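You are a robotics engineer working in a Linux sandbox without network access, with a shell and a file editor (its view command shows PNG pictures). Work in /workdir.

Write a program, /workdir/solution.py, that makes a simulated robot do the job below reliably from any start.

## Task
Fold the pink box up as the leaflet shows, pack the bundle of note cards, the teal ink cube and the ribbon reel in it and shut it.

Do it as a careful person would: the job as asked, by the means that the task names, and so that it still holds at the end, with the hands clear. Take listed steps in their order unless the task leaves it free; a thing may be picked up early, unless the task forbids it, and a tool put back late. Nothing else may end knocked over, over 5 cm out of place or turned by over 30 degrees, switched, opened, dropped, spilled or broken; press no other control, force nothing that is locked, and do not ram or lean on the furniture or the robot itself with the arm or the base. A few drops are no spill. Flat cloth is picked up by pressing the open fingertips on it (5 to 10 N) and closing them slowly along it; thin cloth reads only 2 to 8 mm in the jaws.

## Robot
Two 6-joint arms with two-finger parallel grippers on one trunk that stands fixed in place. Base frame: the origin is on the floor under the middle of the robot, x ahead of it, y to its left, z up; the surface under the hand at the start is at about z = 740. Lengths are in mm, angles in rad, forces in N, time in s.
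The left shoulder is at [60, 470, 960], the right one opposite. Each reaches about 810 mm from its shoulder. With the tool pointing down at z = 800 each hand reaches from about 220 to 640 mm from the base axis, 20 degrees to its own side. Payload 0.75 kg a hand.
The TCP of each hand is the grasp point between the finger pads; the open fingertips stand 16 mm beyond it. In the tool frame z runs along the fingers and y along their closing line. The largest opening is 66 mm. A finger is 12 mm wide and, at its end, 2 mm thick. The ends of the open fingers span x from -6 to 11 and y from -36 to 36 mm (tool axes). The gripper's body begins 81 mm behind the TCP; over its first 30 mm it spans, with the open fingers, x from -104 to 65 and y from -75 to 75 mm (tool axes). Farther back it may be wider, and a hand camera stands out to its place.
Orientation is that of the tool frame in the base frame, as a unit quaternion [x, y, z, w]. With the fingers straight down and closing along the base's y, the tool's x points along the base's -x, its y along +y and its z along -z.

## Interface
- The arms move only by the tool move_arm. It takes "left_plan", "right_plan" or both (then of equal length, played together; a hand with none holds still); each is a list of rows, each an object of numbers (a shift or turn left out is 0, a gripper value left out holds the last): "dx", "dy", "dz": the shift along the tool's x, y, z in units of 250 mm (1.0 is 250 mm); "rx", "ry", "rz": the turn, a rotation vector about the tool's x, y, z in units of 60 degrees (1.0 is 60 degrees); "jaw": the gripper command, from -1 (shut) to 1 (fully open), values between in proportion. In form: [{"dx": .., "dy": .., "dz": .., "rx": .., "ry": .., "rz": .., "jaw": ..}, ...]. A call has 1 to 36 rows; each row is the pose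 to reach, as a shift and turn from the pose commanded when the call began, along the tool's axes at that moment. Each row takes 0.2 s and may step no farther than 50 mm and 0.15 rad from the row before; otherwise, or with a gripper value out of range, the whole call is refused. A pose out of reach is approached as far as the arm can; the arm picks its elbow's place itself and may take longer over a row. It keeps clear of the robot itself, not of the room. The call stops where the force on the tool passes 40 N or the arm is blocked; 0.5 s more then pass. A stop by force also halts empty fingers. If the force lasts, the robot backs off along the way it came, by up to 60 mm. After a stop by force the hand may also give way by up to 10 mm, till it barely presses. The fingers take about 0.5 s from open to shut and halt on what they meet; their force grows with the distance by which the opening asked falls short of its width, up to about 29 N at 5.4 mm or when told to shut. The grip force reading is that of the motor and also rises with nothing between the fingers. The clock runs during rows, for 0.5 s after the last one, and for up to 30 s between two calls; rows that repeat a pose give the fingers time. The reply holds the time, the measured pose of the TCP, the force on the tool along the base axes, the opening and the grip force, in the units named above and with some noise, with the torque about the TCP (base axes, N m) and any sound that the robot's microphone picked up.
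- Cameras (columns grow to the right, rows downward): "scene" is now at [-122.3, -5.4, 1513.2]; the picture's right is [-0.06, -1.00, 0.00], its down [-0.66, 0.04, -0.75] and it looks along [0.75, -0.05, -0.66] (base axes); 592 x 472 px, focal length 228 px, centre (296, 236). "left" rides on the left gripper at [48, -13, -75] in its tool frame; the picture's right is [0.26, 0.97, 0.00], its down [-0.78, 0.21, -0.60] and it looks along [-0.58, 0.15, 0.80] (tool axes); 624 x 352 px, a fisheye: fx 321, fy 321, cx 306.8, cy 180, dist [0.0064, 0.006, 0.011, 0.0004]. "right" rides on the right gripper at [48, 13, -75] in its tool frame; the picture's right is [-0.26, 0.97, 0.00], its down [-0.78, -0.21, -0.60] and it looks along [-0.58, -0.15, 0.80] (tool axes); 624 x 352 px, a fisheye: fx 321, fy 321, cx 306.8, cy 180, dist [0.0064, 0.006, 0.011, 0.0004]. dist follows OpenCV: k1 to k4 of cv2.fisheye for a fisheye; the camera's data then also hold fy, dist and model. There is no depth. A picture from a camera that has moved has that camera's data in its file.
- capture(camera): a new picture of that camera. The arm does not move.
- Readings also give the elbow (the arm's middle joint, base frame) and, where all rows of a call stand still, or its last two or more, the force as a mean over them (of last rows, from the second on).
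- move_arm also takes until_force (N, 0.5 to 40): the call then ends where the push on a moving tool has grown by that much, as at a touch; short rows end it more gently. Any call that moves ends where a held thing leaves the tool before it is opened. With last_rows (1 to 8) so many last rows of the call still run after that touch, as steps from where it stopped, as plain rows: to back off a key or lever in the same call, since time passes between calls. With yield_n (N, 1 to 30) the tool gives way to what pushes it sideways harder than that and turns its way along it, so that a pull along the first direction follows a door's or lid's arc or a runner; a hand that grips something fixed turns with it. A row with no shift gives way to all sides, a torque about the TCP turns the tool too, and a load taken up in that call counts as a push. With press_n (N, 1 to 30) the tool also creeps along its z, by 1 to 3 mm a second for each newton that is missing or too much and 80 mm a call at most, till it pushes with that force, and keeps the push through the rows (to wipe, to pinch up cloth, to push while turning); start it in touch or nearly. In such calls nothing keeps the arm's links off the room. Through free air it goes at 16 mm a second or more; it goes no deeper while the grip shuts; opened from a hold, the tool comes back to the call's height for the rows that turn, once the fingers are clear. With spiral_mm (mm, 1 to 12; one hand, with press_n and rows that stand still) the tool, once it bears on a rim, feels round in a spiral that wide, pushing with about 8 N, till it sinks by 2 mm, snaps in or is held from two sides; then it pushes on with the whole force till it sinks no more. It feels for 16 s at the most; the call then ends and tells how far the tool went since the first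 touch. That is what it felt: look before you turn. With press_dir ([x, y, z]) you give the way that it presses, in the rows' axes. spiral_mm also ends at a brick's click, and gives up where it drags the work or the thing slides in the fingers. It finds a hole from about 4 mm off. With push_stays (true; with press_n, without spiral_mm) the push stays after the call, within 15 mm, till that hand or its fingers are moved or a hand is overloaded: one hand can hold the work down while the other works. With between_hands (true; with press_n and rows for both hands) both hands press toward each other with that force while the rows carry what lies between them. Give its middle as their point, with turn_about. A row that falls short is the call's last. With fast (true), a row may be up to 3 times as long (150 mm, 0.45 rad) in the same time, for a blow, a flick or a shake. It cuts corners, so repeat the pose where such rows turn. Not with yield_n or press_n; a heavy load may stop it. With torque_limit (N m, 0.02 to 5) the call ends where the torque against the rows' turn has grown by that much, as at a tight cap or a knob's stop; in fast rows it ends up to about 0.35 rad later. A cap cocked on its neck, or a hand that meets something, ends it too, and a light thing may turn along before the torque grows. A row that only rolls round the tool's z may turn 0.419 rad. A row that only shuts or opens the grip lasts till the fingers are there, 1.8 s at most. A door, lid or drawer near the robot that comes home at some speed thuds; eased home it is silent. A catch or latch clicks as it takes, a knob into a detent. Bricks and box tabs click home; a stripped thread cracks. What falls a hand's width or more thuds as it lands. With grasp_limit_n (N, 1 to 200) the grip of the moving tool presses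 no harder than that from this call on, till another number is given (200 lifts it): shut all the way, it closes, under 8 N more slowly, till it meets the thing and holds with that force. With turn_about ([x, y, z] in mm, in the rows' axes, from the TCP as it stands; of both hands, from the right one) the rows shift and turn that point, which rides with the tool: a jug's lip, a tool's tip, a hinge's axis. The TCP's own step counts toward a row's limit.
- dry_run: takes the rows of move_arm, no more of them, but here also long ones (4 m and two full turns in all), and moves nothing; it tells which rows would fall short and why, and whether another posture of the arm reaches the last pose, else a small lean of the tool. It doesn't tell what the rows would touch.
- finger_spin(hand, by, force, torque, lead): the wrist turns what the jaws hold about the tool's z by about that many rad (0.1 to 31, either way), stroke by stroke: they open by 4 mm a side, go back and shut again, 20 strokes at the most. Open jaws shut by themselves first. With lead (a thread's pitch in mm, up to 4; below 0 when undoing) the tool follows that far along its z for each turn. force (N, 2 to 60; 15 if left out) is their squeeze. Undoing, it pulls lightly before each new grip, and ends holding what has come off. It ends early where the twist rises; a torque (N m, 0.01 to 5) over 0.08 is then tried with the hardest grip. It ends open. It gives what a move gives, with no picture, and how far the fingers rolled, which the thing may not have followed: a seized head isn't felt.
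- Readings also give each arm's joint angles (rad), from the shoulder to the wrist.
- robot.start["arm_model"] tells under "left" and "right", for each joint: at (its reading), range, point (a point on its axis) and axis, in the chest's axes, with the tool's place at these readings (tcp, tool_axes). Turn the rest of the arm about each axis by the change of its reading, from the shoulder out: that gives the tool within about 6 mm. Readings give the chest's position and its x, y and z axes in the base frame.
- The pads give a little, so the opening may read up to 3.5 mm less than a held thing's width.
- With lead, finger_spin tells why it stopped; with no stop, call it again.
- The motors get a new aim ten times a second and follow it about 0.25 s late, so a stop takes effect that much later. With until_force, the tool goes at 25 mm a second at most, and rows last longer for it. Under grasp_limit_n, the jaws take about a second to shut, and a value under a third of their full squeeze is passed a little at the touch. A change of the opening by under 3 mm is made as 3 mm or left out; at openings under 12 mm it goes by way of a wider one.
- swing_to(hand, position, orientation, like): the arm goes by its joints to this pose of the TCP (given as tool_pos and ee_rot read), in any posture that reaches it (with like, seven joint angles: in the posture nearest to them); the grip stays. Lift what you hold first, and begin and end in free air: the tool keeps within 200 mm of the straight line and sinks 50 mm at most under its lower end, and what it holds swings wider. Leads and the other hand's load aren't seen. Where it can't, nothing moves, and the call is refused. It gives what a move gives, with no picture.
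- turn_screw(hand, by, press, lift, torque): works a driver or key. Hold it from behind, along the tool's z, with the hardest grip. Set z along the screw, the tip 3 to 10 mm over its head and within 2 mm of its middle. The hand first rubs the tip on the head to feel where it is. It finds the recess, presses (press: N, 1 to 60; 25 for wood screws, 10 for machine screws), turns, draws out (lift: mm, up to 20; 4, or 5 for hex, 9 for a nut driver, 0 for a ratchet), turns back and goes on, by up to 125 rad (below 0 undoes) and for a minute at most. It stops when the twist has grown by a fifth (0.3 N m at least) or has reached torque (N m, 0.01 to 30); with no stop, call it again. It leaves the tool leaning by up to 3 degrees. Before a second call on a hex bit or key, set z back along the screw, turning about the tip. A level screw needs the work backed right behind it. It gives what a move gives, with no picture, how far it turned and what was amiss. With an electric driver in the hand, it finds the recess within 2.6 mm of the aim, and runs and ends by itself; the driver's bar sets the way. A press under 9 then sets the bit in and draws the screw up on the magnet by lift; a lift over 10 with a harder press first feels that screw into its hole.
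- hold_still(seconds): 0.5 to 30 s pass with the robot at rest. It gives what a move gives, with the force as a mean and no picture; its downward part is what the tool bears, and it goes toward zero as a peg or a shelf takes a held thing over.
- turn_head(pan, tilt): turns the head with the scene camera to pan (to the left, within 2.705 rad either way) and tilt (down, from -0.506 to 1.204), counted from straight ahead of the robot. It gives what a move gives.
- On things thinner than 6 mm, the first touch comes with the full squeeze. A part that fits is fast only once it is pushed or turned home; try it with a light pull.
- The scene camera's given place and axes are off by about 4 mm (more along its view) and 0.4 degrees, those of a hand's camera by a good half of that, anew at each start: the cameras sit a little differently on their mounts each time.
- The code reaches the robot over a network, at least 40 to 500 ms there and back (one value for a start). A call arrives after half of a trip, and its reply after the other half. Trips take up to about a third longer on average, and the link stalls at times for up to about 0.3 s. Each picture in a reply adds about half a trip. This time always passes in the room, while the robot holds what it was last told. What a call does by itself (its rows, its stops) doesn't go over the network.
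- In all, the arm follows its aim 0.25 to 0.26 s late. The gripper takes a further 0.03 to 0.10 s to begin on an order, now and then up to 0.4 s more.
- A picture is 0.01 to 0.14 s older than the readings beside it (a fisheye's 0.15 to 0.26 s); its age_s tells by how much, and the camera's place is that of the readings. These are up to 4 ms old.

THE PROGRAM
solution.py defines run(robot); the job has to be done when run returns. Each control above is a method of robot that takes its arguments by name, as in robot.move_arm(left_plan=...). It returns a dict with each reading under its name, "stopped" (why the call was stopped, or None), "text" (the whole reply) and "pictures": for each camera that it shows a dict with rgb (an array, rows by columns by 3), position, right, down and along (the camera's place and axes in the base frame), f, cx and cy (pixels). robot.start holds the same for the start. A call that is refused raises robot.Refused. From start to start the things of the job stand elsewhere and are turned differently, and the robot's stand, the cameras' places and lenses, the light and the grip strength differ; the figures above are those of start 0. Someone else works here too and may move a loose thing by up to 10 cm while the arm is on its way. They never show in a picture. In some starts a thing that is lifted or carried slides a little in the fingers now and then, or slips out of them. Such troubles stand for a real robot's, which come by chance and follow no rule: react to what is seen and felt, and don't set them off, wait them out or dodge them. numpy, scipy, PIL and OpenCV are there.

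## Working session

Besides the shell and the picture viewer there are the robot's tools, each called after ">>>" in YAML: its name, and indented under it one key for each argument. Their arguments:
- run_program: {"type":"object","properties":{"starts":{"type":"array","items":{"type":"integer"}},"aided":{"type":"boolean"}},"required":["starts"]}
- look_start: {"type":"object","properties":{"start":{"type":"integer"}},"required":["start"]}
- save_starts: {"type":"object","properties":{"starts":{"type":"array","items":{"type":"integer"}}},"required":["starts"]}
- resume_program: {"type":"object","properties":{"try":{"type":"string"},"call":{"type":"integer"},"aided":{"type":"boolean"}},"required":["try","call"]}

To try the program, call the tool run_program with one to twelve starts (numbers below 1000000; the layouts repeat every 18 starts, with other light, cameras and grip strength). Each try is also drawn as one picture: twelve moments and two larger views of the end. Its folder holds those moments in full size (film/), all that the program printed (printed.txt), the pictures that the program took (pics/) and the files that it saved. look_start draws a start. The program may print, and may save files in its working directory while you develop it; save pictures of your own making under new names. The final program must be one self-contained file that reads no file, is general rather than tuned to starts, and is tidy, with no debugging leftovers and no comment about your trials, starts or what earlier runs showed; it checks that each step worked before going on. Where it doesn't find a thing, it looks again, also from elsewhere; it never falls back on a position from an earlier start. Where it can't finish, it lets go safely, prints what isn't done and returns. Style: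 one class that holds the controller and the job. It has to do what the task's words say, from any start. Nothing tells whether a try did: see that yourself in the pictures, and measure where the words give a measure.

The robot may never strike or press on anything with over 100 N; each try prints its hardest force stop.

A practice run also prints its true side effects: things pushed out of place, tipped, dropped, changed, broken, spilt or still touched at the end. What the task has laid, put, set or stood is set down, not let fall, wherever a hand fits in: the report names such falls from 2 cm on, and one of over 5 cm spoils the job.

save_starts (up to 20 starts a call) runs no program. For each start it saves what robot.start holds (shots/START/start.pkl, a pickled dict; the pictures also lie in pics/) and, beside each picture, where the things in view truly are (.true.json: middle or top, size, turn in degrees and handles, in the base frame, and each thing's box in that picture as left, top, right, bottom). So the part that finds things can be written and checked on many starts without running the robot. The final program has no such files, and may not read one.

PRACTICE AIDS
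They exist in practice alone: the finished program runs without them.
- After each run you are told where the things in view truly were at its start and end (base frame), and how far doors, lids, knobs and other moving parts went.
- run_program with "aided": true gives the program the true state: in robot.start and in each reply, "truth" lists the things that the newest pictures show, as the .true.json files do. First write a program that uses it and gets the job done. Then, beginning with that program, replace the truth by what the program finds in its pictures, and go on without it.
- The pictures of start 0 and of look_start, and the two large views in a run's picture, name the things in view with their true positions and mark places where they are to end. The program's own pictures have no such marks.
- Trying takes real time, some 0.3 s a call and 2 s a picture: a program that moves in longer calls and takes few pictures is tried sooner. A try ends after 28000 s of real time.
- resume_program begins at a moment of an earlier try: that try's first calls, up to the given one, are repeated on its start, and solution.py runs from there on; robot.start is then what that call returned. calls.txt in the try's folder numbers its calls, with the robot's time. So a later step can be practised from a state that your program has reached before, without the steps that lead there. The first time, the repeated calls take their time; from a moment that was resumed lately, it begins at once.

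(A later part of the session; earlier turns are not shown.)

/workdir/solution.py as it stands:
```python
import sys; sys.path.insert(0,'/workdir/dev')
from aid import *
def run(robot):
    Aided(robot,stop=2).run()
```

>>> run_program:
  starts: [141,150,132,135,138]
  aided: true

```text
start 141: the program ran to its end; ended at 231 s after 108 calls; force stops 0; side effects: none; picture: runs/096_start141/film.png
truly, at the start (base frame, mm): pink box middle [379.0, -216.0, 741.0], turned 151.0 degrees; bundle of note cards middle [515.0, 97.0, 757.0], turned -95.0 degrees; pink box inside top [378.0, -218.0, 743.0], turned 151.0 degrees; teal ink cube middle [424.0, 105.0, 757.0], turned -95.0 degrees; ribbon reel middle [348.0, 111.0, 757.0], turned -95.0 degrees; pink box left side middle [483.0, -273.0, 741.0], turned to -0.0 degrees (shut 90.0, open 0.0); pink box back wall middle [327.0, -311.0, 741.0], turned to -0.0 degrees (shut 90.0, open 0.0); pink box front wall middle [432.0, -121.0, 741.0], turned to -0.0 degrees (shut 90.0, open 0.0); pink box left back ear middle [431.0, -367.0, 741.0], turned to 0.0 degrees (shut 90.0, open 0.0); pink box left front ear middle [535.0, -179.0, 741.0], turned to -0.0 degrees (shut 90.0, open 0.0); pink box wall top middle [446.0, -95.0, 741.0], turned to -0.0 degrees (shut 90.0, open 0.0); pink box right side middle [276.0, -159.0, 741.0], turned to 0.0 degrees (shut 90.0, open 0.0); pink box inner wall middle [460.0, -69.0, 741.0], turned to -0.0 degrees (shut 90.0, open 0.0); pink box right front ear middle [328.0, -65.0, 741.0], turned to -0.0 degrees (shut 90.0, open 0.0); pink box right back ear middle [224.0, -253.0, 741.0], turned to 0.0 degrees (shut 90.0, open 0.0); pink box lid middle [277.0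, -401.0, 741.0], turned to -0.0 degrees (shut 90.0, open 0.0)
truly, at the end (base frame, mm): pink box middle [412.0, -181.0, 742.0], turned 177.0 degrees; bundle of note cards middle [515.0, 97.0, 757.0], turned -95.0 degrees; pink box inside top [412.0, -182.0, 743.0], turned 177.0 degrees; teal ink cube middle [424.0, 105.0, 757.0], turned -95.0 degrees; ribbon reel middle [348.0, 111.0, 757.0], turned -95.0 degrees; folded yellow t-shirt middle [381.0, 311.0, 792.0], turned -90.0 degrees; folded yellow t-shirt middle [387.0, 305.0, 771.0], turned -89.0 degrees; pink box lid flap middle [396.0, -490.0, 742.0], turned to 0.1 degrees (shut 90.0, open 0.0); folded yellow t-shirt middle [390.0, 309.0, 750.0], turned -91.0 degrees; pink box lid middle [401.0, -392.0, 741.0], turned to 0.0 degrees (shut 90.0, open 0.0); pink box right lid wing middle [294.0, -389.0, 742.0], turned to 0.1 degrees (shut 90.0, open 0.0); pink box left lid wing middle [509.0, -401.0, 742.0], turned to 0.1 degrees (shut 90.0, open 0.0); pink box back wall middle [407.0, -289.0, 742.0], turned to -0.0 degrees (shut 90.0, open 0.0); pink box right back ear middle [289.0, -282.0, 742.0], turned to 0.0 degrees (shut 90.0, open 0.0); pink box left back ear middle [525.0, -294.0, 742.0], turned to 0.0 degrees (shut 90.0, open 0.0); pink box leaflet middle [722.0, -488.0, 873.0], turned -85.0 degrees
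truly, parts that move: pink box left side turns from 90 (shut) to 0 (open) degrees: -0 at the start, -0 to -0 on the way, 0 at the end; pink box back wall turns from 90 (shut) to 0 (open) degrees: -0 at the start, -0 to -0 on the way, -0 at the end; pink box front wall turns from 90 (shut) to 0 (open) degrees: -0 at the start, -0 to -0 on the way, 0 at the end; pink box left back ear turns from 90 (shut) to 0 (open) degrees: 0 at the start, 0 to 0 on the way, 0 at the end; pink box left front ear turns from 90 (shut) to 0 (open) degrees: -0 at the start, -0 to -0 on the way, 0 at the end; pink box wall top turns from 90 (shut) to 0 (open) degrees: -0 at the start, -0.1 to -0 on the way, -0.1 at the end; pink box right side turns from 90 (shut) to 0 (open) degrees: 0 at the start, 0 to 0 on the way, 0 at the end; pink box inner wall turns from 90 (shut) to 0 (open) degrees: -0 at the start, -0 to 0.2 on the way, 0.1 at the end
Not done: fold up a side, turn in an ear, lift the front wall, roll in the inner wall, lift the back wall, fold in a wing, fold in the flap, pack the bundle of note cards, pack the teal ink cube, pack the ribbon reel, shut the lid

start 150: the program ran to its end; ended at 233 s after 106 calls; force stops 0; side effects: none; picture: runs/096_start150/film.png
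truly, at the start (base frame, mm): pink box middle [357.0, -197.0, 741.0], turned -149.0 degrees; bundle of note cards middle [551.0, 75.0, 757.0], turned -119.0 degrees; pink box inside top [357.0, -199.0, 743.0], turned -149.0 degrees; teal ink cube middle [471.0, 120.0, 757.0], turned -119.0 degrees; ribbon reel middle [404.0, 157.0, 757.0], turned -119.0 degrees; order board middle [483.0, 114.0, 744.0], turned -119.0 degrees; pink box back wall middle [413.0, -290.0, 741.0], turned to -0.0 degrees (shut 90.0, open 0.0); pink box right side middle [255.0, -258.0, 741.0], turned to -0.0 degrees (shut 90.0, open 0.0); pink box front wall middle [301.0, -105.0, 741.0], turned to -0.0 degrees (shut 90.0, open 0.0); pink box left side middle [458.0, -136.0, 741.0], turned to 0.0 degrees (shut 90.0, open 0.0); pink box right back ear middle [311.0, -350.0, 741.0], turned to 0.0 degrees (shut 90.0, open 0.0); pink box wall top middle [285.0, -79.0, 741.0], turned to -0.0 degrees (shut 90.0, open 0.0); pink box left back ear middle [513.0, -228.0, 741.0], turned to 0.0 degrees (shut 90.0, open 0.0); folded yellow t-shirt middle [381.0, 411.0, 792.0], turned -90.0 degrees; pink box right front ear middle [200.0, -166.0, 741.0], turned to -0.0 degrees (shut 90.0, open 0.0); pink box left front ear middle [402.0, -44.0, 741.0], turned to -0.0 degrees (shut 90.0, open 0.0)
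truly, at the end (base frame, mm): pink box middle [408.0, -188.0, 742.0], turned -178.0 degrees; bundle of note cards middle [551.0, 75.0, 757.0], turned -119.0 degrees; pink box inside top [408.0, -190.0, 743.0], turned -178.0 degrees; teal ink cube middle [471.0, 120.0, 757.0], turned -119.0 degrees; ribbon reel middle [404.0, 157.0, 757.0], turned -119.0 degrees; folded yellow t-shirt middle [381.0, 411.0, 792.0], turned -90.0 degrees; folded yellow t-shirt middle [387.0, 405.0, 771.0], turned -89.0 degrees; folded yellow t-shirt middle [390.0, 410.0, 750.0], turned -91.0 degrees; pink box lid flap middle [420.0, -498.0, 742.0], turned to 0.1 degrees (shut 90.0, open 0.0); pink box right lid wing middle [309.0, -406.0, 742.0], turned to 0.1 degrees (shut 90.0, open 0.0); pink box lid middle [416.0, -399.0, 741.0], turned to 0.0 degrees (shut 90.0, open 0.0); pink box left lid wing middle [523.0, -398.0, 742.0], turned to 0.2 degrees (shut 90.0, open 0.0); pink box back wall middle [412.0, -296.0, 741.0], turned to 0.0 degrees (shut 90.0, open 0.0); pink box right back ear middle [294.0, -300.0, 742.0], turned to 0.0 degrees (shut 90.0, open 0.0); pink box left back ear middle [530.0, -291.0, 742.0], turned to 0.0 degrees (shut 90.0, open 0.0); teal letter peg middle [407.0, -767.0, 762.0], turned -90.0 degrees
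truly, parts that move: pink box back wall turns from 90 (shut) to 0 (open) degrees: -0 at the start, -0 to -0 on the way, 0 at the end; pink box right side turns from 90 (shut) to 0 (open) degrees: -0 at the start, -0 to -0 on the way, 0 at the end; pink box front wall turns from 90 (shut) to 0 (open) degrees: -0 at the start, -0 to -0 on the way, -0 at the end; pink box left side turns from 90 (shut) to 0 (open) degrees: 0 at the start, 0 to 0.1 on the way, 0.1 at the end; pink box right back ear turns from 90 (shut) to 0 (open) degrees: 0 at the start, 0 to 0 on the way, 0 at the end; pink box wall top turns from 90 (shut) to 0 (open) degrees: -0 at the start, -0.2 to -0 on the way, -0.1 at the end; pink box left back ear turns from 90 (shut) to 0 (open) degrees: 0 at the start, 0 to 0 on the way, 0 at the end; pink box right front ear turns from 90 (shut) to 0 (open) degrees: -0 at the start, -0 to -0 on the way, 0 at the end
Not done: fold up a side, turn in an ear, lift the front wall, roll in the inner wall, lift the back wall, fold in a wing, fold in the flap, pack the bundle of note cards, pack the teal ink cube, pack the ribbon reel, shut the lid

start 132: the program ran to its end; ended at 235 s after 106 calls; force stops 0; side effects: none; picture: runs/096_start132/film.png
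truly, at the start (base frame, mm): pink box middle [356.0, -197.0, 741.0], turned -149.0 degrees; bundle of note cards middle [551.0, 75.0, 757.0], turned -119.0 degrees; pink box inside top [357.0, -199.0, 743.0], turned -149.0 degrees; teal ink cube middle [471.0, 120.0, 757.0], turned -119.0 degrees; ribbon reel middle [404.0, 157.0, 757.0], turned -119.0 degrees; pink box back wall middle [413.0, -290.0, 741.0], turned to -0.0 degrees (shut 90.0, open 0.0); pink box lid middle [466.0, -378.0, 741.0], turned to 0.0 degrees (shut 90.0, open 0.0); pink box left back ear middle [513.0, -228.0, 741.0], turned to 0.0 degrees (shut 90.0, open 0.0); pink box left lid wing middle [559.0, -325.0, 741.0], turned to 0.0 degrees (shut 90.0, open 0.0); pink box right back ear middle [311.0, -350.0, 741.0], turned to 0.0 degrees (shut 90.0, open 0.0); pink box right lid wing middle [376.0, -437.0, 741.0], turned to 0.0 degrees (shut 90.0, open 0.0); pink box lid flap middle [517.0, -462.0, 741.0], turned to 0.0 degrees (shut 90.0, open 0.0); pink box left side middle [458.0, -136.0, 741.0], turned to 0.0 degrees (shut 90.0, open 0.0); order board middle [483.0, 113.0, 744.0], turned -119.0 degrees; pink box leaflet middle [723.0, -384.0, 873.0], turned -76.0 degrees; pink box right side middle [255.0, -259.0, 741.0], turned to -0.0 degrees (shut 90.0, open 0.0)
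truly, at the end (base frame, mm): pink box middle [410.0, -188.0, 742.0], turned -177.0 degrees; bundle of note cards middle [551.0, 75.0, 757.0], turned -119.0 degrees; pink box inside top [410.0, -190.0, 743.0], turned -177.0 degrees; teal ink cube middle [471.0, 120.0, 757.0], turned -119.0 degrees; ribbon reel middle [404.0, 157.0, 757.0], turned -119.0 degrees; folded yellow t-shirt middle [381.0, 411.0, 792.0], turned -90.0 degrees; folded yellow t-shirt middle [387.0, 405.0, 771.0], turned -89.0 degrees; folded yellow t-shirt middle [390.0, 409.0, 750.0], turned -91.0 degrees; pink box lid flap middle [427.0, -497.0, 742.0], turned to 0.1 degrees (shut 90.0, open 0.0); pink box right lid wing middle [315.0, -409.0, 742.0], turned to 0.1 degrees (shut 90.0, open 0.0); pink box lid middle [422.0, -399.0, 741.0], turned to 0.0 degrees (shut 90.0, open 0.0); pink box left lid wing middle [529.0, -396.0, 742.0], turned to 0.1 degrees (shut 90.0, open 0.0); pink box right back ear middle [298.0, -302.0, 742.0], turned to 0.0 degrees (shut 90.0, open 0.0); pink box back wall middle [416.0, -296.0, 742.0], turned to -0.0 degrees (shut 90.0, open 0.0); pink box left back ear middle [534.0, -289.0, 742.0], turned to 0.0 degrees (shut 90.0, open 0.0); teal letter peg middle [407.0, -767.0, 762.0], turned -90.0 degrees
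truly, parts that move: pink box back wall turns from 90 (shut) to 0 (open) degrees: -0 at the start, -0 to -0 on the way, -0 at the end; pink box lid turns from 90 (shut) to 0 (open) degrees: 0 at the start, 0 to 0 on the way, 0 at the end; pink box left back ear turns from 90 (shut) to 0 (open) degrees: 0 at the start, 0 to 0 on the way, 0 at the end; pink box left lid wing turns from 90 (shut) to 0 (open) degrees: 0 at the start, 0 to 0.1 on the way, 0.1 at the end; pink box right back ear turns from 90 (shut) to 0 (open) degrees: 0 at the start, 0 to 0 on the way, 0 at the end; pink box right lid wing turns from 90 (shut) to 0 (open) degrees: 0 at the start, 0 to 0.1 on the way, 0.1 at the end; pink box lid flap turns from 90 (shut) to 0 (open) degrees: 0 at the start, 0 to 0.1 on the way, 0.1 at the end; pink box left side turns from 90 (shut) to 0 (open) degrees: 0 at the start, 0 to 0 on the way, 0 at the end
Not done: fold up a side, turn in an ear, lift the front wall, roll in the inner wall, lift the back wall, fold in a wing, fold in the flap, pack the bundle of note cards, pack the teal ink cube, pack the ribbon reel, shut the lid

start 135: the program ran to its end; ended at 207 s after 83 calls; force stops 0; side effects: none; picture: runs/096_start135/film.png
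truly, at the start (base frame, mm): pink box middle [447.0, -171.0, 741.0], turned -166.0 degrees; bundle of note cards middle [493.0, 171.0, 757.0], turned -89.0 degrees; pink box inside top [447.0, -172.0, 743.0], turned -166.0 degrees; teal ink cube middle [401.0, 170.0, 757.0], turned -89.0 degrees; ribbon reel middle [325.0, 169.0, 757.0], turned -89.0 degrees; pink box right front ear middle [306.0, -96.0, 741.0], turned to -0.0 degrees (shut 90.0, open 0.0); pink box right side middle [332.0, -200.0, 741.0], turned to 0.0 degrees (shut 90.0, open 0.0); pink box front wall middle [420.0, -66.0, 741.0], turned to -0.0 degrees (shut 90.0, open 0.0); pink box wall top middle [412.0, -37.0, 741.0], turned to -0.0 degrees (shut 90.0, open 0.0); pink box inner wall middle [405.0, -8.0, 741.0], turned to -0.0 degrees (shut 90.0, open 0.0); pink box right back ear middle [359.0, -304.0, 741.0], turned to 0.0 degrees (shut 90.0, open 0.0); folded yellow t-shirt middle [431.0, 361.0, 792.0], turned -90.0 degrees; order board middle [415.0, 170.0, 744.0], turned -89.0 degrees; pink box left front ear middle [534.0, -37.0, 741.0], turned to -0.0 degrees (shut 90.0, open 0.0); pink box back wall middle [474.0, -275.0, 741.0], turned to -0.0 degrees (shut 90.0, open 0.0); folded yellow t-shirt middle [437.0, 355.0, 771.0], turned -89.0 degrees
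truly, at the end (base frame, mm): pink box middle [411.0, -186.0, 742.0], turned -178.0 degrees; bundle of note cards middle [493.0, 171.0, 757.0], turned -89.0 degrees; pink box inside top [411.0, -188.0, 743.0], turned -178.0 degrees; teal ink cube middle [401.0, 170.0, 757.0], turned -89.0 degrees; ribbon reel middle [325.0, 169.0, 757.0], turned -89.0 degrees; folded yellow t-shirt middle [431.0, 361.0, 792.0], turned -90.0 degrees; pink box lid flap middle [421.0, -496.0, 742.0], turned to 0.1 degrees (shut 90.0, open 0.0); folded yellow t-shirt middle [437.0, 355.0, 771.0], turned -89.0 degrees; pink box right lid wing middle [311.0, -404.0, 742.0], turned to 0.2 degrees (shut 90.0, open 0.0); pink box lid middle [418.0, -397.0, 741.0], turned to 0.0 degrees (shut 90.0, open 0.0); folded yellow t-shirt middle [440.0, 360.0, 750.0], turned -91.0 degrees; pink box left lid wing middle [526.0, -397.0, 742.0], turned to 0.1 degrees (shut 90.0, open 0.0); pink box right back ear middle [297.0, -297.0, 742.0], turned to 0.0 degrees (shut 90.0, open 0.0); pink box back wall middle [415.0, -294.0, 742.0], turned to -0.0 degrees (shut 90.0, open 0.0); order board middle [415.0, 170.0, 744.0], turned -89.0 degrees; pink box left back ear middle [533.0, -290.0, 742.0], turned to 0.1 degrees (shut 90.0, open 0.0)
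truly, parts that move: pink box right front ear turns from 90 (shut) to 0 (open) degrees: -0 at the start, -0 to -0 on the way, 0 at the end; pink box right side turns from 90 (shut) to 0 (open) degrees: 0 at the start, 0 to 0 on the way, 0 at the end; pink box front wall turns from 90 (shut) to 0 (open) degrees: -0 at the start, -0.1 to -0 on the way, 0 at the end; pink box wall top turns from 90 (shut) to 0 (open) degrees: -0 at the start, -0.1 to -0 on the way, -0 at the end; pink box inner wall turns from 90 (shut) to 0 (open) degrees: -0 at the start, -0 to 0.1 on the way, 0 at the end; pink box right back ear turns from 90 (shut) to 0 (open) degrees: 0 at the start, 0 to 0.1 on the way, 0 at the end; pink box left front ear turns from 90 (shut) to 0 (open) degrees: -0 at the start, -0 to -0 on the way, 0 at the end; pink box back wall turns from 90 (shut) to 0 (open) degrees: -0 at the start, -0.1 to -0 on the way, -0 at the end
Not done: fold up a side, turn in an ear, lift the front wall, roll in the inner wall, lift the back wall, fold in a wing, fold in the flap, pack the bundle of note cards, pack the teal ink cube, pack the ribbon reel, shut the lid

start 138: the program ran to its end; ended at 173 s after 89 calls; force stops 0; side effects: none; picture: runs/096_start138/film.png
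truly, at the start (base frame, mm): pink box middle [354.0, 5.0, 741.0], turned -156.0 degrees; bundle of note cards middle [514.0, 237.0, 757.0], turned -111.0 degrees; pink box inside top [355.0, 3.0, 743.0], turned -156.0 degrees; teal ink cube middle [428.0, 270.0, 757.0], turned -111.0 degrees; ribbon reel middle [357.0, 297.0, 757.0], turned -111.0 degrees; order board middle [442.0, 265.0, 744.0], turned -111.0 degrees; pink box right side middle [246.0, -42.0, 741.0], turned to -0.0 degrees (shut 90.0, open 0.0); pink box left front ear middle [419.0, 151.0, 741.0], turned to -0.0 degrees (shut 90.0, open 0.0); pink box inner wall middle [287.0, 158.0, 741.0], turned to -0.0 degrees (shut 90.0, open 0.0); pink box right front ear middle [203.0, 56.0, 741.0], turned to -0.0 degrees (shut 90.0, open 0.0); folded yellow t-shirt middle [381.0, 511.0, 792.0], turned -90.0 degrees; pink box front wall middle [311.0, 104.0, 741.0], turned to -0.0 degrees (shut 90.0, open 0.0); pink box right back ear middle [289.0, -141.0, 741.0], turned to 0.0 degrees (shut 90.0, open 0.0); pink box wall top middle [299.0, 132.0, 741.0], turned to -0.0 degrees (shut 90.0, open 0.0); pink box back wall middle [398.0, -94.0, 741.0], turned to -0.0 degrees (shut 90.0, open 0.0); folded yellow t-shirt middle [387.0, 505.0, 771.0], turned -89.0 degrees
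truly, at the end (base frame, mm): pink box middle [413.0, -185.0, 742.0], turned -178.0 degrees; bundle of note cards middle [514.0, 237.0, 757.0], turned -111.0 degrees; pink box inside top [413.0, -187.0, 743.0], turned -178.0 degrees; teal ink cube middle [428.0, 270.0, 757.0], turned -111.0 degrees; ribbon reel middle [357.0, 297.0, 757.0], turned -111.0 degrees; folded yellow t-shirt middle [381.0, 511.0, 792.0], turned -90.0 degrees; folded yellow t-shirt middle [387.0, 505.0, 771.0], turned -89.0 degrees; pink box lid flap middle [421.0, -495.0, 742.0], turned to 0.2 degrees (shut 90.0, open 0.0); pink box right lid wing middle [311.0, -403.0, 742.0], turned to 0.2 degrees (shut 90.0, open 0.0); pink box lid middle [419.0, -397.0, 741.0], turned to 0.0 degrees (shut 90.0, open 0.0); folded yellow t-shirt middle [390.0, 510.0, 750.0], turned -91.0 degrees; teal letter peg middle [407.0, -667.0, 762.0], turned -90.0 degrees; order board middle [442.0, 265.0, 744.0], turned -111.0 degrees; pink box left lid wing middle [526.0, -397.0, 742.0], turned to 0.1 degrees (shut 90.0, open 0.0); purple letter peg middle [473.0, -667.0, 762.0], turned -90.0 degrees; pink box back wall middle [416.0, -294.0, 742.0], turned to -0.0 degrees (shut 90.0, open 0.0)
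truly, parts that move: pink box right side turns from 90 (shut) to 0 (open) degrees: -0 at the start, -0 to 0.1 on the way, 0.1 at the end; pink box left front ear turns from 90 (shut) to 0 (open) degrees: -0 at the start, -0 to -0 on the way, 0 at the end; pink box inner wall turns from 90 (shut) to 0 (open) degrees: -0 at the start, -0 to 0.2 on the way, 0.1 at the end; pink box right front ear turns from 90 (shut) to 0 (open) degrees: -0 at the start, -0 to 0.1 on the way, 0.1 at the end; pink box front wall turns from 90 (shut) to 0 (open) degrees: -0 at the start, -0 to -0 on the way, -0 at the end; pink box right back ear turns from 90 (shut) to 0 (open) degrees: 0 at the start, 0 to 0 on the way, 0 at the end; pink box wall top turns from 90 (shut) to 0 (open) degrees: -0 at the start, -0.2 to -0 on the way, -0.1 at the end; pink box back wall turns from 90 (shut) to 0 (open) degrees: -0 at the start, -0.1 to -0 on the way, -0 at the end
Not done: fold up a side, turn in an ear, lift the front wall, roll in the inner wall, lift the back wall, fold in a wing, fold in the flap, pack the bundle of note cards, pack the teal ink cube, pack the ribbon reel, shut the lid
```

```bash
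cd /workdir; for d in runs/096_start*; do echo "$(basename $d) : $(grep 'drag>rise.*| r ' $d/log.txt | sed -E 's/.*\| ([0-9]+ -?[0-9]+ -?[0-9]+).*/\1/' | tr '\n' ';') from $(grep -m1 'drag' -A3 $d/log.txt | grep -o '| [0-9]* -\?[0-9]* -\?[0-9]* *$' | head -1)"; done
```

```text
096_start132 : 371 -200 24;407 -192 9;410 -188 3; from | 356 -197 31 
096_start135 : 419 -186 5;411 -186 2; from | 447 -171 14 
096_start138 : 399 -141 8;413 -185 2; from | 354 5 24 
096_start141 : 377 -184 -18;405 -182 -7;412 -181 -3; from | 379 -216 -29 
096_start150 : 375 -197 22;406 -191 8;408 -188 2; from | 357 -197 31 
```

```bash
cd /workdir; grep -v '#D$' dev/packer.py > solution.py; wc -l solution.py; python3 -c "import ast;ast.parse(open('solution.py').read())"; grep -n "open(\|import \|truth" solution.py; head -60 solution.py
```

```text
1245 solution.py
8:import itertools
9:import re
11:import cv2
12:import numpy as np
13:from scipy.spatial.transform import Rotation as Rot
"""Folds the pink mailer box, packs the three goods in it and shuts it.

One filter holds the box's place, the angle of every crease and the errors of the arms and cameras. It is
kept up to date by matching the card's outline to pictures. The job is planned in the box's own frame: u runs
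across the box (away from the robot), v towards its front wall, z up from the table. Lengths are in mm,
forces in N and the angles of creases and tools in degrees.
"""
import itertools
import re

import cv2
import numpy as np
from scipy.spatial.transform import Rotation as Rot

LEFT, RIGHT = HANDS = ('left', 'right')
OTHER = {LEFT: RIGHT, RIGHT: LEFT}
TABLE = 740.0
BOARD = 9.0
CARD = 3.0
WALL = 57.0
OPEN = 66.0
FREE = (0, 0, 0)
UP = np.array([0, 0, 1.])
REACH = 790.0
NEAREST = 310.0
TRIES = 5

# The arm's moving joints, and how far each one trails its command (rad).
JOINTS = [0, 1, 3, 4, 5, 6]
SAG = np.array([0, -3.3, -1.5, -7, -4, 0]) / 1e3            # per N m of weight
PLAY = np.array([2.8, 9.5, 4.5, 3.1, 3.2, 3.8]) / 1e3       # by friction
LOAD_PLAY = np.array([0, 1.65, 1.1, 0, 0, 0]) / 1e3         # more friction per N m
GIVE = np.array([6, 3.8, 3, 28, 8, 28]) / 1e3               # per N m of push


def both(half):
    return half + [(-u, v) for u, v in half[::-1]]


# The flat blank. Each panel has a parent, the coordinate that is constant along its crease, the value of
# that coordinate, and an outline. su and sv are the signs of u and v on which a panel lies.
PANELS = {
    'floor': (None, 'v', 0, both([(91.5, 81.6), (91.5, -81.6)])),
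    'front': ('floor', 'v', 81.6, both([(93, 134.8), (93, 81.6)])),
    'rim': ('front', 'v', 134.8, both([(90, 141.4), (90, 134.8)])),
    'inner': ('rim', 'v', 141.4, both([(33, 194), (35, 197), (66, 197), (68, 194), (85.5, 194), (89, 141.4)])),
    'back': ('floor', 'v', -81.6, both([(90, -81.6), (90, -134.8)])),
    'lid': ('back', 'v', -134.8, both([(87.5, -134.8), (87.5, -288.5)])),
    'flap': ('lid', 'v', -288.5, both([(82, -288.5), (71, -333)])),
    **{('side', su): ('floor', 'u', su * 91.5, [(su * u, v) for u, v in [
        (91.5, 79.5), (145, 79.5), (145, -79.5), (91.5, -79.5)]]) for su in (1, -1)},
    **{('wing', su): ('lid', 'u', su * 87.3, [(su * u, v) for u, v in [
        (87.3, -143), (98, -147), (108, -155), (120, -170), (132, -191), (132, -265), (87.3, -281)]])
       for su in (1, -1)},
    **{('ear', su, sv): (('side', su), 'v', sv * 78.2, [(su * u, sv * v) for u, v in [
        (94.5, 78.2), (94.5, 139.5), (133, 139.5), (143, 118), (143, 78.2)]]) for su in (1, -1) for sv in (1, -1)},
}
CREASES = list(PANELS)[1:]

# The goods: width in the jaws, length, and place in the box.
```

>>> run_program:
  starts: [162,163,164,165,166,167,168,169,170,171,172,173]

```text
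start 162: the program ran to its end; ended at 1251 s after 546 calls; force stops 0; side effects: none; picture: runs/097_start162/film.png
truly, at the start (base frame, mm): pink box middle [361.0, -77.0, 741.0], turned 179.0 degrees; bundle of note cards middle [596.0, 139.0, 757.0], turned -103.0 degrees; pink box inside top [361.0, -78.0, 743.0], turned 179.0 degrees; teal ink cube middle [506.0, 160.0, 757.0], turned -103.0 degrees; ribbon reel middle [432.0, 177.0, 757.0], turned -103.0 degrees; pink box right side middle [243.0, -75.0, 741.0], turned to -0.0 degrees (shut 90.0, open 0.0); pink box right front ear middle [245.0, 32.0, 741.0], turned to -0.0 degrees (shut 90.0, open 0.0); pink box front wall middle [363.0, 32.0, 741.0], turned to -0.0 degrees (shut 90.0, open 0.0); pink box right back ear middle [242.0, -183.0, 741.0], turned to 0.0 degrees (shut 90.0, open 0.0); pink box wall top middle [363.0, 62.0, 741.0], turned to -0.0 degrees (shut 90.0, open 0.0); pink box back wall middle [360.0, -185.0, 741.0], turned to -0.0 degrees (shut 90.0, open 0.0); pink box inner wall middle [363.0, 91.0, 741.0], turned to -0.0 degrees (shut 90.0, open 0.0); pink box left side middle [479.0, -78.0, 741.0], turned to -0.0 degrees (shut 90.0, open 0.0); pink box left front ear middle [481.0, 30.0, 741.0], turned to -0.0 degrees (shut 90.0, open 0.0); folded yellow t-shirt middle [431.0, 411.0, 792.0], turned -90.0 degrees; pink box right lid wing middle [252.0, -290.0, 741.0], turned to 0.0 degrees (shut 90.0, open 0.0)
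truly, at the end (base frame, mm): pink box middle [351.0, -94.0, 741.0], turned -180.0 degrees; bundle of note cards middle [383.0, -85.0, 751.0], turned -179.0 degrees; teal ink cube middle [316.0, -65.0, 751.0], turned -179.0 degrees; folded yellow t-shirt middle [431.0, 411.0, 792.0], turned -90.0 degrees; folded yellow t-shirt middle [437.0, 405.0, 771.0], turned -89.0 degrees; folded yellow t-shirt middle [440.0, 410.0, 750.0], turned -91.0 degrees; teal letter peg middle [457.0, -767.0, 762.0], turned -90.0 degrees; purple letter peg middle [523.0, -767.0, 762.0], turned -90.0 degrees; order board middle [520.0, 156.0, 744.0], turned -103.0 degrees; brown letter peg middle [457.0, -807.0, 762.0], turned -90.0 degrees; yellow letter peg middle [523.0, -807.0, 762.0], turned -90.0 degrees; pink box lid middle [351.0, -101.0, 792.0], turned to 94.1 degrees (shut 90.0, open 0.0); red letter peg middle [457.0, -847.0, 762.0], turned -90.0 degrees; pink box leaflet middle [764.0, -375.0, 873.0], turned -76.0 degrees; pink box wall top middle [350.0, -16.0, 795.0], turned to 79.1 degrees (shut 90.0, open 0.0); pink box right lid wing middle [264.0, -99.0, 772.0], turned to 89.7 degrees (shut 90.0, open 0.0)
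truly, parts that move: pink box right side turns from 90 (shut) to 0 (open) degrees: -0 at the start, -0 to 146.6 on the way, 89.6 at the end; pink box right front ear turns from 90 (shut) to 0 (open) degrees: -0 at the start, -27.9 to 147.9 on the way, 89.6 at the end; pink box front wall turns from 90 (shut) to 0 (open) degrees: -0 at the start, -2.2 to 90.8 on the way, 89.6 at the end; pink box right back ear turns from 90 (shut) to 0 (open) degrees: 0 at the start, -27.9 to 147 on the way, 89.5 at the end; pink box wall top turns from 90 (shut) to 0 (open) degrees: -0 at the start, -0.2 to 97.1 on the way, 79.1 at the end; pink box back wall turns from 90 (shut) to 0 (open) degrees: -0 at the start, -0.8 to 90.5 on the way, 87.7 at the end; pink box inner wall turns from 90 (shut) to 0 (open) degrees: -0 at the start, -1.6 to 109.4 on the way, 99.9 at the end; pink box left side turns from 90 (shut) to 0 (open) degrees: -0 at the start, -0 to 143.3 on the way, 89.6 at the end
The box is folded, packed and shut.

start 163: the program ran to its end; ended at 1236 s after 543 calls; force stops 0; side effects: none; picture: runs/097_start163/film.png
truly, at the start (base frame, mm): pink box middle [363.0, -120.0, 741.0], turned -170.0 degrees; bundle of note cards middle [412.0, 209.0, 757.0], turned 92.0 degrees; pink box inside top [364.0, -122.0, 743.0], turned -170.0 degrees; teal ink cube middle [504.0, 212.0, 757.0], turned 92.0 degrees; ribbon reel middle [580.0, 215.0, 757.0], turned 92.0 degrees; pink box front wall middle [344.0, -14.0, 741.0], turned to -0.0 degrees (shut 90.0, open 0.0); pink box wall top middle [339.0, 16.0, 741.0], turned to -0.0 degrees (shut 90.0, open 0.0); pink box inner wall middle [334.0, 44.0, 741.0], turned to -0.0 degrees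 (shut 90.0, open 0.0); pink box right side middle [247.0, -141.0, 741.0], turned to 0.0 degrees (shut 90.0, open 0.0); pink box right front ear middle [228.0, -36.0, 741.0], turned to -0.0 degrees (shut 90.0, open 0.0); pink box left side middle [480.0, -99.0, 741.0], turned to 0.0 degrees (shut 90.0, open 0.0); pink box left front ear middle [460.0, 6.0, 741.0], turned to -0.0 degrees (shut 90.0, open 0.0); pink box back wall middle [383.0, -227.0, 741.0], turned to -0.0 degrees (shut 90.0, open 0.0); pink box right back ear middle [266.0, -247.0, 741.0], turned to 0.0 degrees (shut 90.0, open 0.0); pink box left back ear middle [499.0, -205.0, 741.0], turned to 0.0 degrees (shut 90.0, open 0.0); order board middle [490.0, 211.0, 744.0], turned 92.0 degrees
truly, at the end (base frame, mm): pink box middle [351.0, -77.0, 741.0], turned -180.0 degrees; bundle of note cards middle [383.0, -70.0, 751.0], turned 0.0 degrees; teal ink cube middle [315.0, -48.0, 751.0], turned -1.0 degrees; folded yellow t-shirt middle [381.0, 411.0, 792.0], turned -90.0 degrees; folded yellow t-shirt middle [387.0, 405.0, 771.0], turned -89.0 degrees; folded yellow t-shirt middle [390.0, 409.0, 750.0], turned -91.0 degrees; pink box leaflet middle [662.0, -402.0, 873.0], turned -105.0 degrees; order board middle [489.0, 212.0, 744.0], turned 92.0 degrees; teal letter peg middle [407.0, -767.0, 762.0], turned -90.0 degrees; purple letter peg middle [473.0, -767.0, 762.0], turned -90.0 degrees; pink box back wall middle [351.0, -160.0, 768.0], turned to 87.7 degrees (shut 90.0, open 0.0); brown letter peg middle [407.0, -807.0, 762.0], turned -90.0 degrees; yellow letter peg middle [473.0, -807.0, 762.0], turned -90.0 degrees; red letter peg middle [407.0, -847.0, 762.0], turned -90.0 degrees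; pink box wall top middle [351.0, 1.0, 795.0], turned to 79.8 degrees (shut 90.0, open 0.0); pink box lid middle [351.0, -85.0, 792.0], turned to 94.0 degrees (shut 90.0, open 0.0)
truly, parts that move: pink box front wall turns from 90 (shut) to 0 (open) degrees: -0 at the start, -2.5 to 90.7 on the way, 89.6 at the end; pink box wall top turns from 90 (shut) to 0 (open) degrees: -0 at the start, -0.3 to 97.1 on the way, 79.8 at the end; pink box inner wall turns from 90 (shut) to 0 (open) degrees: -0 at the start, -1.4 to 108.9 on the way, 99.3 at the end; pink box right side turns from 90 (shut) to 0 (open) degrees: 0 at the start, 0 to 146 on the way, 89.6 at the end; pink box right front ear turns from 90 (shut) to 0 (open) degrees: -0 at the start, -27 to 147.6 on the way, 89.6 at the end; pink box left side turns from 90 (shut) to 0 (open) degrees: 0 at the start, 0 to 143.7 on the way, 89.6 at the end; pink box left front ear turns from 90 (shut) to 0 (open) degrees: -0 at the start, -20.4 to 143.9 on the way, 89.6 at the end; pink box back wall turns from 90 (shut) to 0 (open) degrees: -0 at the start, -0.4 to 90.5 on the way, 87.7 at the end
pack the teal ink cube: the teal ink cube is not in the left hand
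The box is folded, packed and shut.

start 164: the program ran to its end; ended at 1331 s after 563 calls; force stops 0; side effects: none; picture: runs/097_start164/film.png
truly, at the start (base frame, mm): pink box middle [440.0, -148.0, 741.0], turned 170.0 degrees; bundle of note cards middle [336.0, 123.0, 757.0], turned 89.0 degrees; pink box inside top [440.0, -150.0, 743.0], turned 170.0 degrees; teal ink cube middle [428.0, 122.0, 757.0], turned 89.0 degrees; ribbon reel middle [504.0, 122.0, 757.0], turned 89.0 degrees; pink box right side middle [324.0, -127.0, 741.0], turned to 0.0 degrees (shut 90.0, open 0.0); pink box right back ear middle [305.0, -233.0, 741.0], turned to 0.0 degrees (shut 90.0, open 0.0); pink box right front ear middle [343.0, -22.0, 741.0], turned to -0.0 degrees (shut 90.0, open 0.0); pink box back wall middle [421.0, -255.0, 741.0], turned to -0.0 degrees (shut 90.0, open 0.0); pink box front wall middle [459.0, -41.0, 741.0], turned to -0.0 degrees (shut 90.0, open 0.0); pink box wall top middle [465.0, -12.0, 741.0], turned to -0.0 degrees (shut 90.0, open 0.0); order board middle [414.0, 123.0, 744.0], turned 89.0 degrees; pink box inner wall middle [470.0, 17.0, 741.0], turned to -0.0 degrees (shut 90.0, open 0.0); pink box right lid wing middle [297.0, -341.0, 741.0], turned to 0.0 degrees (shut 90.0, open 0.0); folded yellow t-shirt middle [431.0, 361.0, 792.0], turned -90.0 degrees; pink box left side middle [557.0, -169.0, 741.0], turned to 0.0 degrees (shut 90.0, open 0.0)
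truly, at the end (base frame, mm): pink box middle [346.0, -79.0, 741.0], turned 180.0 degrees; bundle of note cards middle [378.0, -65.0, 751.0], turned 1.0 degrees; teal ink cube middle [313.0, -46.0, 751.0], turned 3.0 degrees; folded yellow t-shirt middle [431.0, 361.0, 792.0], turned -90.0 degrees; folded yellow t-shirt middle [437.0, 355.0, 771.0], turned -89.0 degrees; folded yellow t-shirt middle [440.0, 359.0, 750.0], turned -91.0 degrees; pink box back wall middle [346.0, -162.0, 768.0], turned to 87.7 degrees (shut 90.0, open 0.0); order board middle [414.0, 122.0, 744.0], turned 90.0 degrees; pink box leaflet middle [736.0, -402.0, 873.0], turned -95.0 degrees; teal letter peg middle [457.0, -817.0, 762.0], turned -90.0 degrees; pink box lid middle [346.0, -86.0, 792.0], turned to 94.1 degrees (shut 90.0, open 0.0); purple letter peg middle [523.0, -817.0, 762.0], turned -90.0 degrees; pink box wall top middle [346.0, -1.0, 795.0], turned to 79.6 degrees (shut 90.0, open 0.0); brown letter peg middle [457.0, -857.0, 762.0], turned -90.0 degrees; pink box front wall middle [346.0, 2.0, 768.0], turned to 89.6 degrees (shut 90.0, open 0.0); pink box right front ear middle [284.0, -1.0, 768.0], turned to 89.6 degrees (shut 90.0, open 0.0)
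truly, parts that move: pink box right side turns from 90 (shut) to 0 (open) degrees: 0 at the start, 0 to 145.6 on the way, 89.6 at the end; pink box right back ear turns from 90 (shut) to 0 (open) degrees: 0 at the start, -25.8 to 147.1 on the way, 89.5 at the end; pink box right front ear turns from 90 (shut) to 0 (open) degrees: -0 at the start, -25.8 to 147 on the way, 89.6 at the end; pink box back wall turns from 90 (shut) to 0 (open) degrees: -0 at the start, -0.5 to 90.5 on the way, 87.7 at the end; pink box front wall turns from 90 (shut) to 0 (open) degrees: -0 at the start, -2.9 to 90.7 on the way, 89.6 at the end; pink box wall top turns from 90 (shut) to 0 (open) degrees: -0 at the start, -0.2 to 97.1 on the way, 79.6 at the end; pink box inner wall turns from 90 (shut) to 0 (open) degrees: -0 at the start, -1.5 to 109.9 on the way, 99.5 at the end; pink box right lid wing turns from 90 (shut) to 0 (open) degrees: 0 at the start, 0 to 150.9 on the way, 88.7 at the end
The box is folded, packed and shut.

start 165: the program ran to its end; ended at 641 s after 284 calls; force stops 0; side effects: none; picture: runs/097_start165/film.png
truly, at the start (base frame, mm): pink box middle [428.0, -132.0, 741.0], turned -168.0 degrees; bundle of note cards middle [440.0, 149.0, 757.0], turned 70.0 degrees; pink box inside top [429.0, -134.0, 743.0], turned -168.0 degrees; teal ink cube middle [527.0, 118.0, 757.0], turned 70.0 degrees; ribbon reel middle [598.0, 92.0, 757.0], turned 70.0 degrees; pink box right side middle [313.0, -157.0, 741.0], turned to 0.0 degrees (shut 90.0, open 0.0); pink box back wall middle [451.0, -238.0, 741.0], turned to -0.0 degrees (shut 90.0, open 0.0); pink box right back ear middle [336.0, -262.0, 741.0], turned to 0.0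 degrees (shut 90.0, open 0.0); pink box front wall middle [405.0, -26.0, 741.0], turned to -0.0 degrees (shut 90.0, open 0.0); pink box right front ear middle [290.0, -52.0, 741.0], turned to -0.0 degrees (shut 90.0, open 0.0); pink box wall top middle [399.0, 3.0, 741.0], turned to -0.0 degrees (shut 90.0, open 0.0); pink box left side middle [544.0, -107.0, 741.0], turned to 0.0 degrees (shut 90.0, open 0.0); pink box inner wall middle [393.0, 32.0, 741.0], turned to -0.0 degrees (shut 90.0, open 0.0); pink box left back ear middle [566.0, -212.0, 741.0], turned to 0.0 degrees (shut 90.0, open 0.0); pink box left front ear middle [521.0, -2.0, 741.0], turned to -0.0 degrees (shut 90.0, open 0.0); pink box lid middle [473.0, -339.0, 741.0], turned to 0.0 degrees (shut 90.0, open 0.0)
truly, at the end (base frame, mm): pink box middle [406.0, -185.0, 742.0], turned -179.0 degrees; bundle of note cards middle [440.0, 149.0, 757.0], turned 70.0 degrees; pink box inside top [406.0, -187.0, 743.0], turned -179.0 degrees; pink box right back ear middle [309.0, -294.0, 768.0], turned to -11.4 degrees (shut 90.0, open 0.0); pink box wall top middle [403.0, -47.0, 742.0], turned to 1.2 degrees (shut 90.0, open 0.0); pink box front wall middle [404.0, -77.0, 742.0], turned to -0.0 degrees (shut 90.0, open 0.0); pink box inner wall middle [403.0, -18.0, 742.0], turned to 0.1 degrees (shut 90.0, open 0.0); pink box right front ear middle [305.0, -80.0, 768.0], turned to -11.4 degrees (shut 90.0, open 0.0); pink box left front ear middle [501.0, -76.0, 768.0], turned to -5.5 degrees (shut 90.0, open 0.0); pink box right side middle [313.0, -187.0, 768.0], turned to 86.0 degrees (shut 90.0, open 0.0); pink box back wall middle [408.0, -294.0, 741.0], turned to 0.0 degrees (shut 90.0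, open 0.0); pink box right lid wing middle [303.0, -402.0, 742.0], turned to 0.2 degrees (shut 90.0, open 0.0); pink box left side middle [500.0, -183.0, 768.0], turned to 84.5 degrees (shut 90.0, open 0.0); pink box lid middle [411.0, -397.0, 741.0], turned to 0.0 degrees (shut 90.0, open 0.0); pink box left back ear middle [473.0, -264.0, 771.0], turned to 86.9 degrees (shut 90.0, open 0.0); order board middle [514.0, 123.0, 744.0], turned 70.0 degrees
truly, parts that move: pink box right side turns from 90 (shut) to 0 (open) degrees: 0 at the start, 0 to 146.1 on the way, 86 at the end; pink box back wall turns from 90 (shut) to 0 (open) degrees: -0 at the start, -0.1 to -0 on the way, 0 at the end; pink box right back ear turns from 90 (shut) to 0 (open) degrees: 0 at the start, -27.2 to 0 on the way, -11.4 at the end; pink box front wall turns from 90 (shut) to 0 (open) degrees: -0 at the start, -0.1 to 0.1 on the way, -0 at the end; pink box right front ear turns from 90 (shut) to 0 (open) degrees: -0 at the start, -27.2 to -0 on the way, -11.4 at the end; pink box wall top turns from 90 (shut) to 0 (open) degrees: -0 at the start, -0.1 to 1.2 on the way, 1.2 at the end; pink box left side turns from 90 (shut) to 0 (open) degrees: 0 at the start, 0 to 143.4 on the way, 84.5 at the end; pink box inner wall turns from 90 (shut) to 0 (open) degrees: -0 at the start, -0 to 0.1 on the way, 0.1 at the end
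turn in an ear: the box is not as it should be
turn in an ear: the box is not as it should be
turn in an ear: the box is not as it should be
turn in an ear: the box is not as it should be
letting go: a pose was out of reach
turn in an ear: the box is not as it should be
turn in an ear: the box is not as it should be
Not done: turn in an ear, lift the front wall, roll in the inner wall, lift the back wall, fold in a wing, fold in the flap, pack the bundle of note cards, pack the teal ink cube, pack the ribbon reel, shut the lid

start 166: the program ran to its end; ended at 1447 s after 536 calls; force stops 0; side effects: none; picture: runs/097_start166/film.png
truly, at the start (base frame, mm): pink box middle [409.0, -77.0, 741.0], turned -179.0 degrees; bundle of note cards middle [350.0, 215.0, 757.0], turned 105.0 degrees; pink box inside top [409.0, -78.0, 743.0], turned -179.0 degrees; teal ink cube middle [439.0, 238.0, 757.0], turned 105.0 degrees; ribbon reel middle [512.0, 258.0, 757.0], turned 105.0 degrees; pink box right side middle [291.0, -79.0, 741.0], turned to 0.0 degrees (shut 90.0, open 0.0); pink box right back ear middle [293.0, -186.0, 741.0], turned to 0.0 degrees (shut 90.0, open 0.0); pink box right front ear middle [289.0, 29.0, 741.0], turned to -0.0 degrees (shut 90.0, open 0.0); pink box back wall middle [411.0, -185.0, 741.0], turned to -0.0 degrees (shut 90.0, open 0.0); pink box front wall middle [407.0, 31.0, 741.0], turned to -0.0 degrees (shut 90.0, open 0.0); folded yellow t-shirt middle [431.0, 461.0, 792.0], turned -90.0 degrees; pink box wall top middle [406.0, 61.0, 741.0], turned to -0.0 degrees (shut 90.0, open 0.0); order board middle [425.0, 235.0, 744.0], turned 105.0 degrees; folded yellow t-shirt middle [437.0, 455.0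, 771.0], turned -89.0 degrees; pink box inner wall middle [406.0, 91.0, 741.0], turned to -0.0 degrees (shut 90.0, open 0.0); pink box left side middle [527.0, -75.0, 741.0], turned to 0.0 degrees (shut 90.0, open 0.0)
truly, at the end (base frame, mm): pink box middle [350.0, -73.0, 741.0], turned 178.0 degrees; bundle of note cards middle [381.0, -61.0, 751.0], turned -3.0 degrees; teal ink cube middle [317.0, -42.0, 751.0], turned -2.0 degrees; folded yellow t-shirt middle [431.0, 461.0, 792.0], turned -90.0 degrees; folded yellow t-shirt middle [437.0, 455.0, 771.0], turned -89.0 degrees; folded yellow t-shirt middle [440.0, 460.0, 750.0], turned -91.0 degrees; order board middle [425.0, 235.0, 744.0], turned 105.0 degrees; teal letter peg middle [457.0, -717.0, 762.0], turned -90.0 degrees; purple letter peg middle [523.0, -717.0, 762.0], turned -90.0 degrees; brown letter peg middle [457.0, -757.0, 762.0], turned -90.0 degrees; pink box back wall middle [347.0, -156.0, 768.0], turned to 87.7 degrees (shut 90.0, open 0.0); yellow letter peg middle [523.0, -757.0, 762.0], turned -90.0 degrees; red letter peg middle [457.0, -797.0, 762.0], turned -90.0 degrees; letter rack middle [490.0, -797.0, 749.0], turned -90.0 degrees; grey letter peg middle [523.0, -797.0, 762.0], turned -90.0 degrees; pink box leaflet middle [732.0, -338.0, 873.0], turned -105.0 degrees
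truly, parts that move: pink box right side turns from 90 (shut) to 0 (open) degrees: 0 at the start, 0 to 145.4 on the way, 89.6 at the end; pink box right back ear turns from 90 (shut) to 0 (open) degrees: 0 at the start, -25.2 to 145.8 on the way, 89.5 at the end; pink box right front ear turns from 90 (shut) to 0 (open) degrees: -0 at the start, -25.2 to 146.8 on the way, 89.6 at the end; pink box back wall turns from 90 (shut) to 0 (open) degrees: -0 at the start, -1.1 to 90.5 on the way, 87.7 at the end; pink box front wall turns from 90 (shut) to 0 (open) degrees: -0 at the start, -3.2 to 90.9 on the way, 89.6 at the end; pink box wall top turns from 90 (shut) to 0 (open) degrees: -0 at the start, -0.2 to 97.1 on the way, 79.8 at the end; pink box inner wall turns from 90 (shut) to 0 (open) degrees: -0 at the start, -1.4 to 109 on the way, 99.3 at the end; pink box left side turns from 90 (shut) to 0 (open) degrees: 0 at the start, 0 to 143.5 on the way, 89.6 at the end
The box is folded, packed and shut.

start 167: the program ran to its end; ended at 1197 s after 517 calls; force stops 0; side effects: none; picture: runs/097_start167/film.png
truly, at the start (base frame, mm): pink box middle [409.0, -114.0, 741.0], turned -176.0 degrees; bundle of note cards middle [460.0, 163.0, 757.0], turned -86.0 degrees; pink box inside top [409.0, -116.0, 743.0], turned -176.0 degrees; teal ink cube middle [369.0, 157.0, 757.0], turned -86.0 degrees; ribbon reel middle [293.0, 151.0, 757.0], turned -86.0 degrees; order board middle [383.0, 158.0, 744.0], turned -86.0 degrees; folded yellow t-shirt middle [381.0, 411.0, 792.0], turned -90.0 degrees; pink box right side middle [291.0, -122.0, 741.0], turned to 0.0 degrees (shut 90.0, open 0.0); pink box right front ear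 middle [284.0, -15.0, 741.0], turned to -0.0 degrees (shut 90.0, open 0.0); folded yellow t-shirt middle [387.0, 405.0, 771.0], turned -89.0 degrees; pink box front wall middle [402.0, -6.0, 741.0], turned to -0.0 degrees (shut 90.0, open 0.0); pink box inner wall middle [398.0, 53.0, 741.0], turned to -0.0 degrees (shut 90.0, open 0.0); pink box wall top middle [400.0, 23.0, 741.0], turned to -0.0 degrees (shut 90.0, open 0.0); folded yellow t-shirt middle [390.0, 409.0, 750.0], turned -91.0 degrees; pink box right back ear middle [298.0, -230.0, 741.0], turned to 0.0 degrees (shut 90.0, open 0.0); pink box back wall middle [416.0, -223.0, 741.0], turned to -0.0 degrees (shut 90.0, open 0.0)
truly, at the end (base frame, mm): pink box middle [352.0, -81.0, 741.0], turned -180.0 degrees; bundle of note cards middle [383.0, -73.0, 751.0], turned -178.0 degrees; teal ink cube middle [317.0, -50.0, 751.0], turned -180.0 degrees; folded yellow t-shirt middle [381.0, 411.0, 792.0], turned -90.0 degrees; folded yellow t-shirt middle [387.0, 405.0, 771.0], turned -89.0 degrees; folded yellow t-shirt middle [390.0, 409.0, 750.0], turned -91.0 degrees; order board middle [383.0, 157.0, 744.0], turned -86.0 degrees; pink box leaflet middle [673.0, -376.0, 873.0], turned -100.0 degrees; teal letter peg middle [407.0, -767.0, 762.0], turned -90.0 degrees; purple letter peg middle [473.0, -767.0, 762.0], turned -90.0 degrees; pink box back wall middle [352.0, -164.0, 768.0], turned to 87.7 degrees (shut 90.0, open 0.0); brown letter peg middle [407.0, -807.0, 762.0], turned -90.0 degrees; yellow letter peg middle [473.0, -807.0, 762.0], turned -90.0 degrees; red letter peg middle [407.0, -847.0, 762.0], turned -90.0 degrees; pink box lid middle [352.0, -88.0, 792.0], turned to 94.1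 degrees (shut 90.0, open 0.0); grey letter peg middle [473.0, -847.0, 762.0], turned -90.0 degrees
truly, parts that move: pink box right side turns from 90 (shut) to 0 (open) degrees: 0 at the start, 0 to 146.8 on the way, 89.6 at the end; pink box right front ear turns from 90 (shut) to 0 (open) degrees: -0 at the start, -27.9 to 147.6 on the way, 89.6 at the end; pink box front wall turns from 90 (shut) to 0 (open) degrees: -0 at the start, -2.5 to 90.8 on the way, 89.6 at the end; pink box inner wall turns from 90 (shut) to 0 (open) degrees: -0 at the start, -1.6 to 109.4 on the way, 99.1 at the end; pink box wall top turns from 90 (shut) to 0 (open) degrees: -0 at the start, -0.2 to 97.1 on the way, 80 at the end; pink box right back ear turns from 90 (shut) to 0 (open) degrees: 0 at the start, -27.9 to 146.4 on the way, 89.5 at the end; pink box back wall turns from 90 (shut) to 0 (open) degrees: -0 at the start, -0.5 to 90.5 on the way, 87.7 at the end; pink box lid flap turns from 90 (shut) to 0 (open) degrees: 0 at the start, -25.7 to 104.6 on the way, 85.7 at the end
The box is folded, packed and shut.

start 168: the program ran to its end; ended at 1320 s after 544 calls; force stops 0; side effects: none; picture: runs/097_start168/film.png
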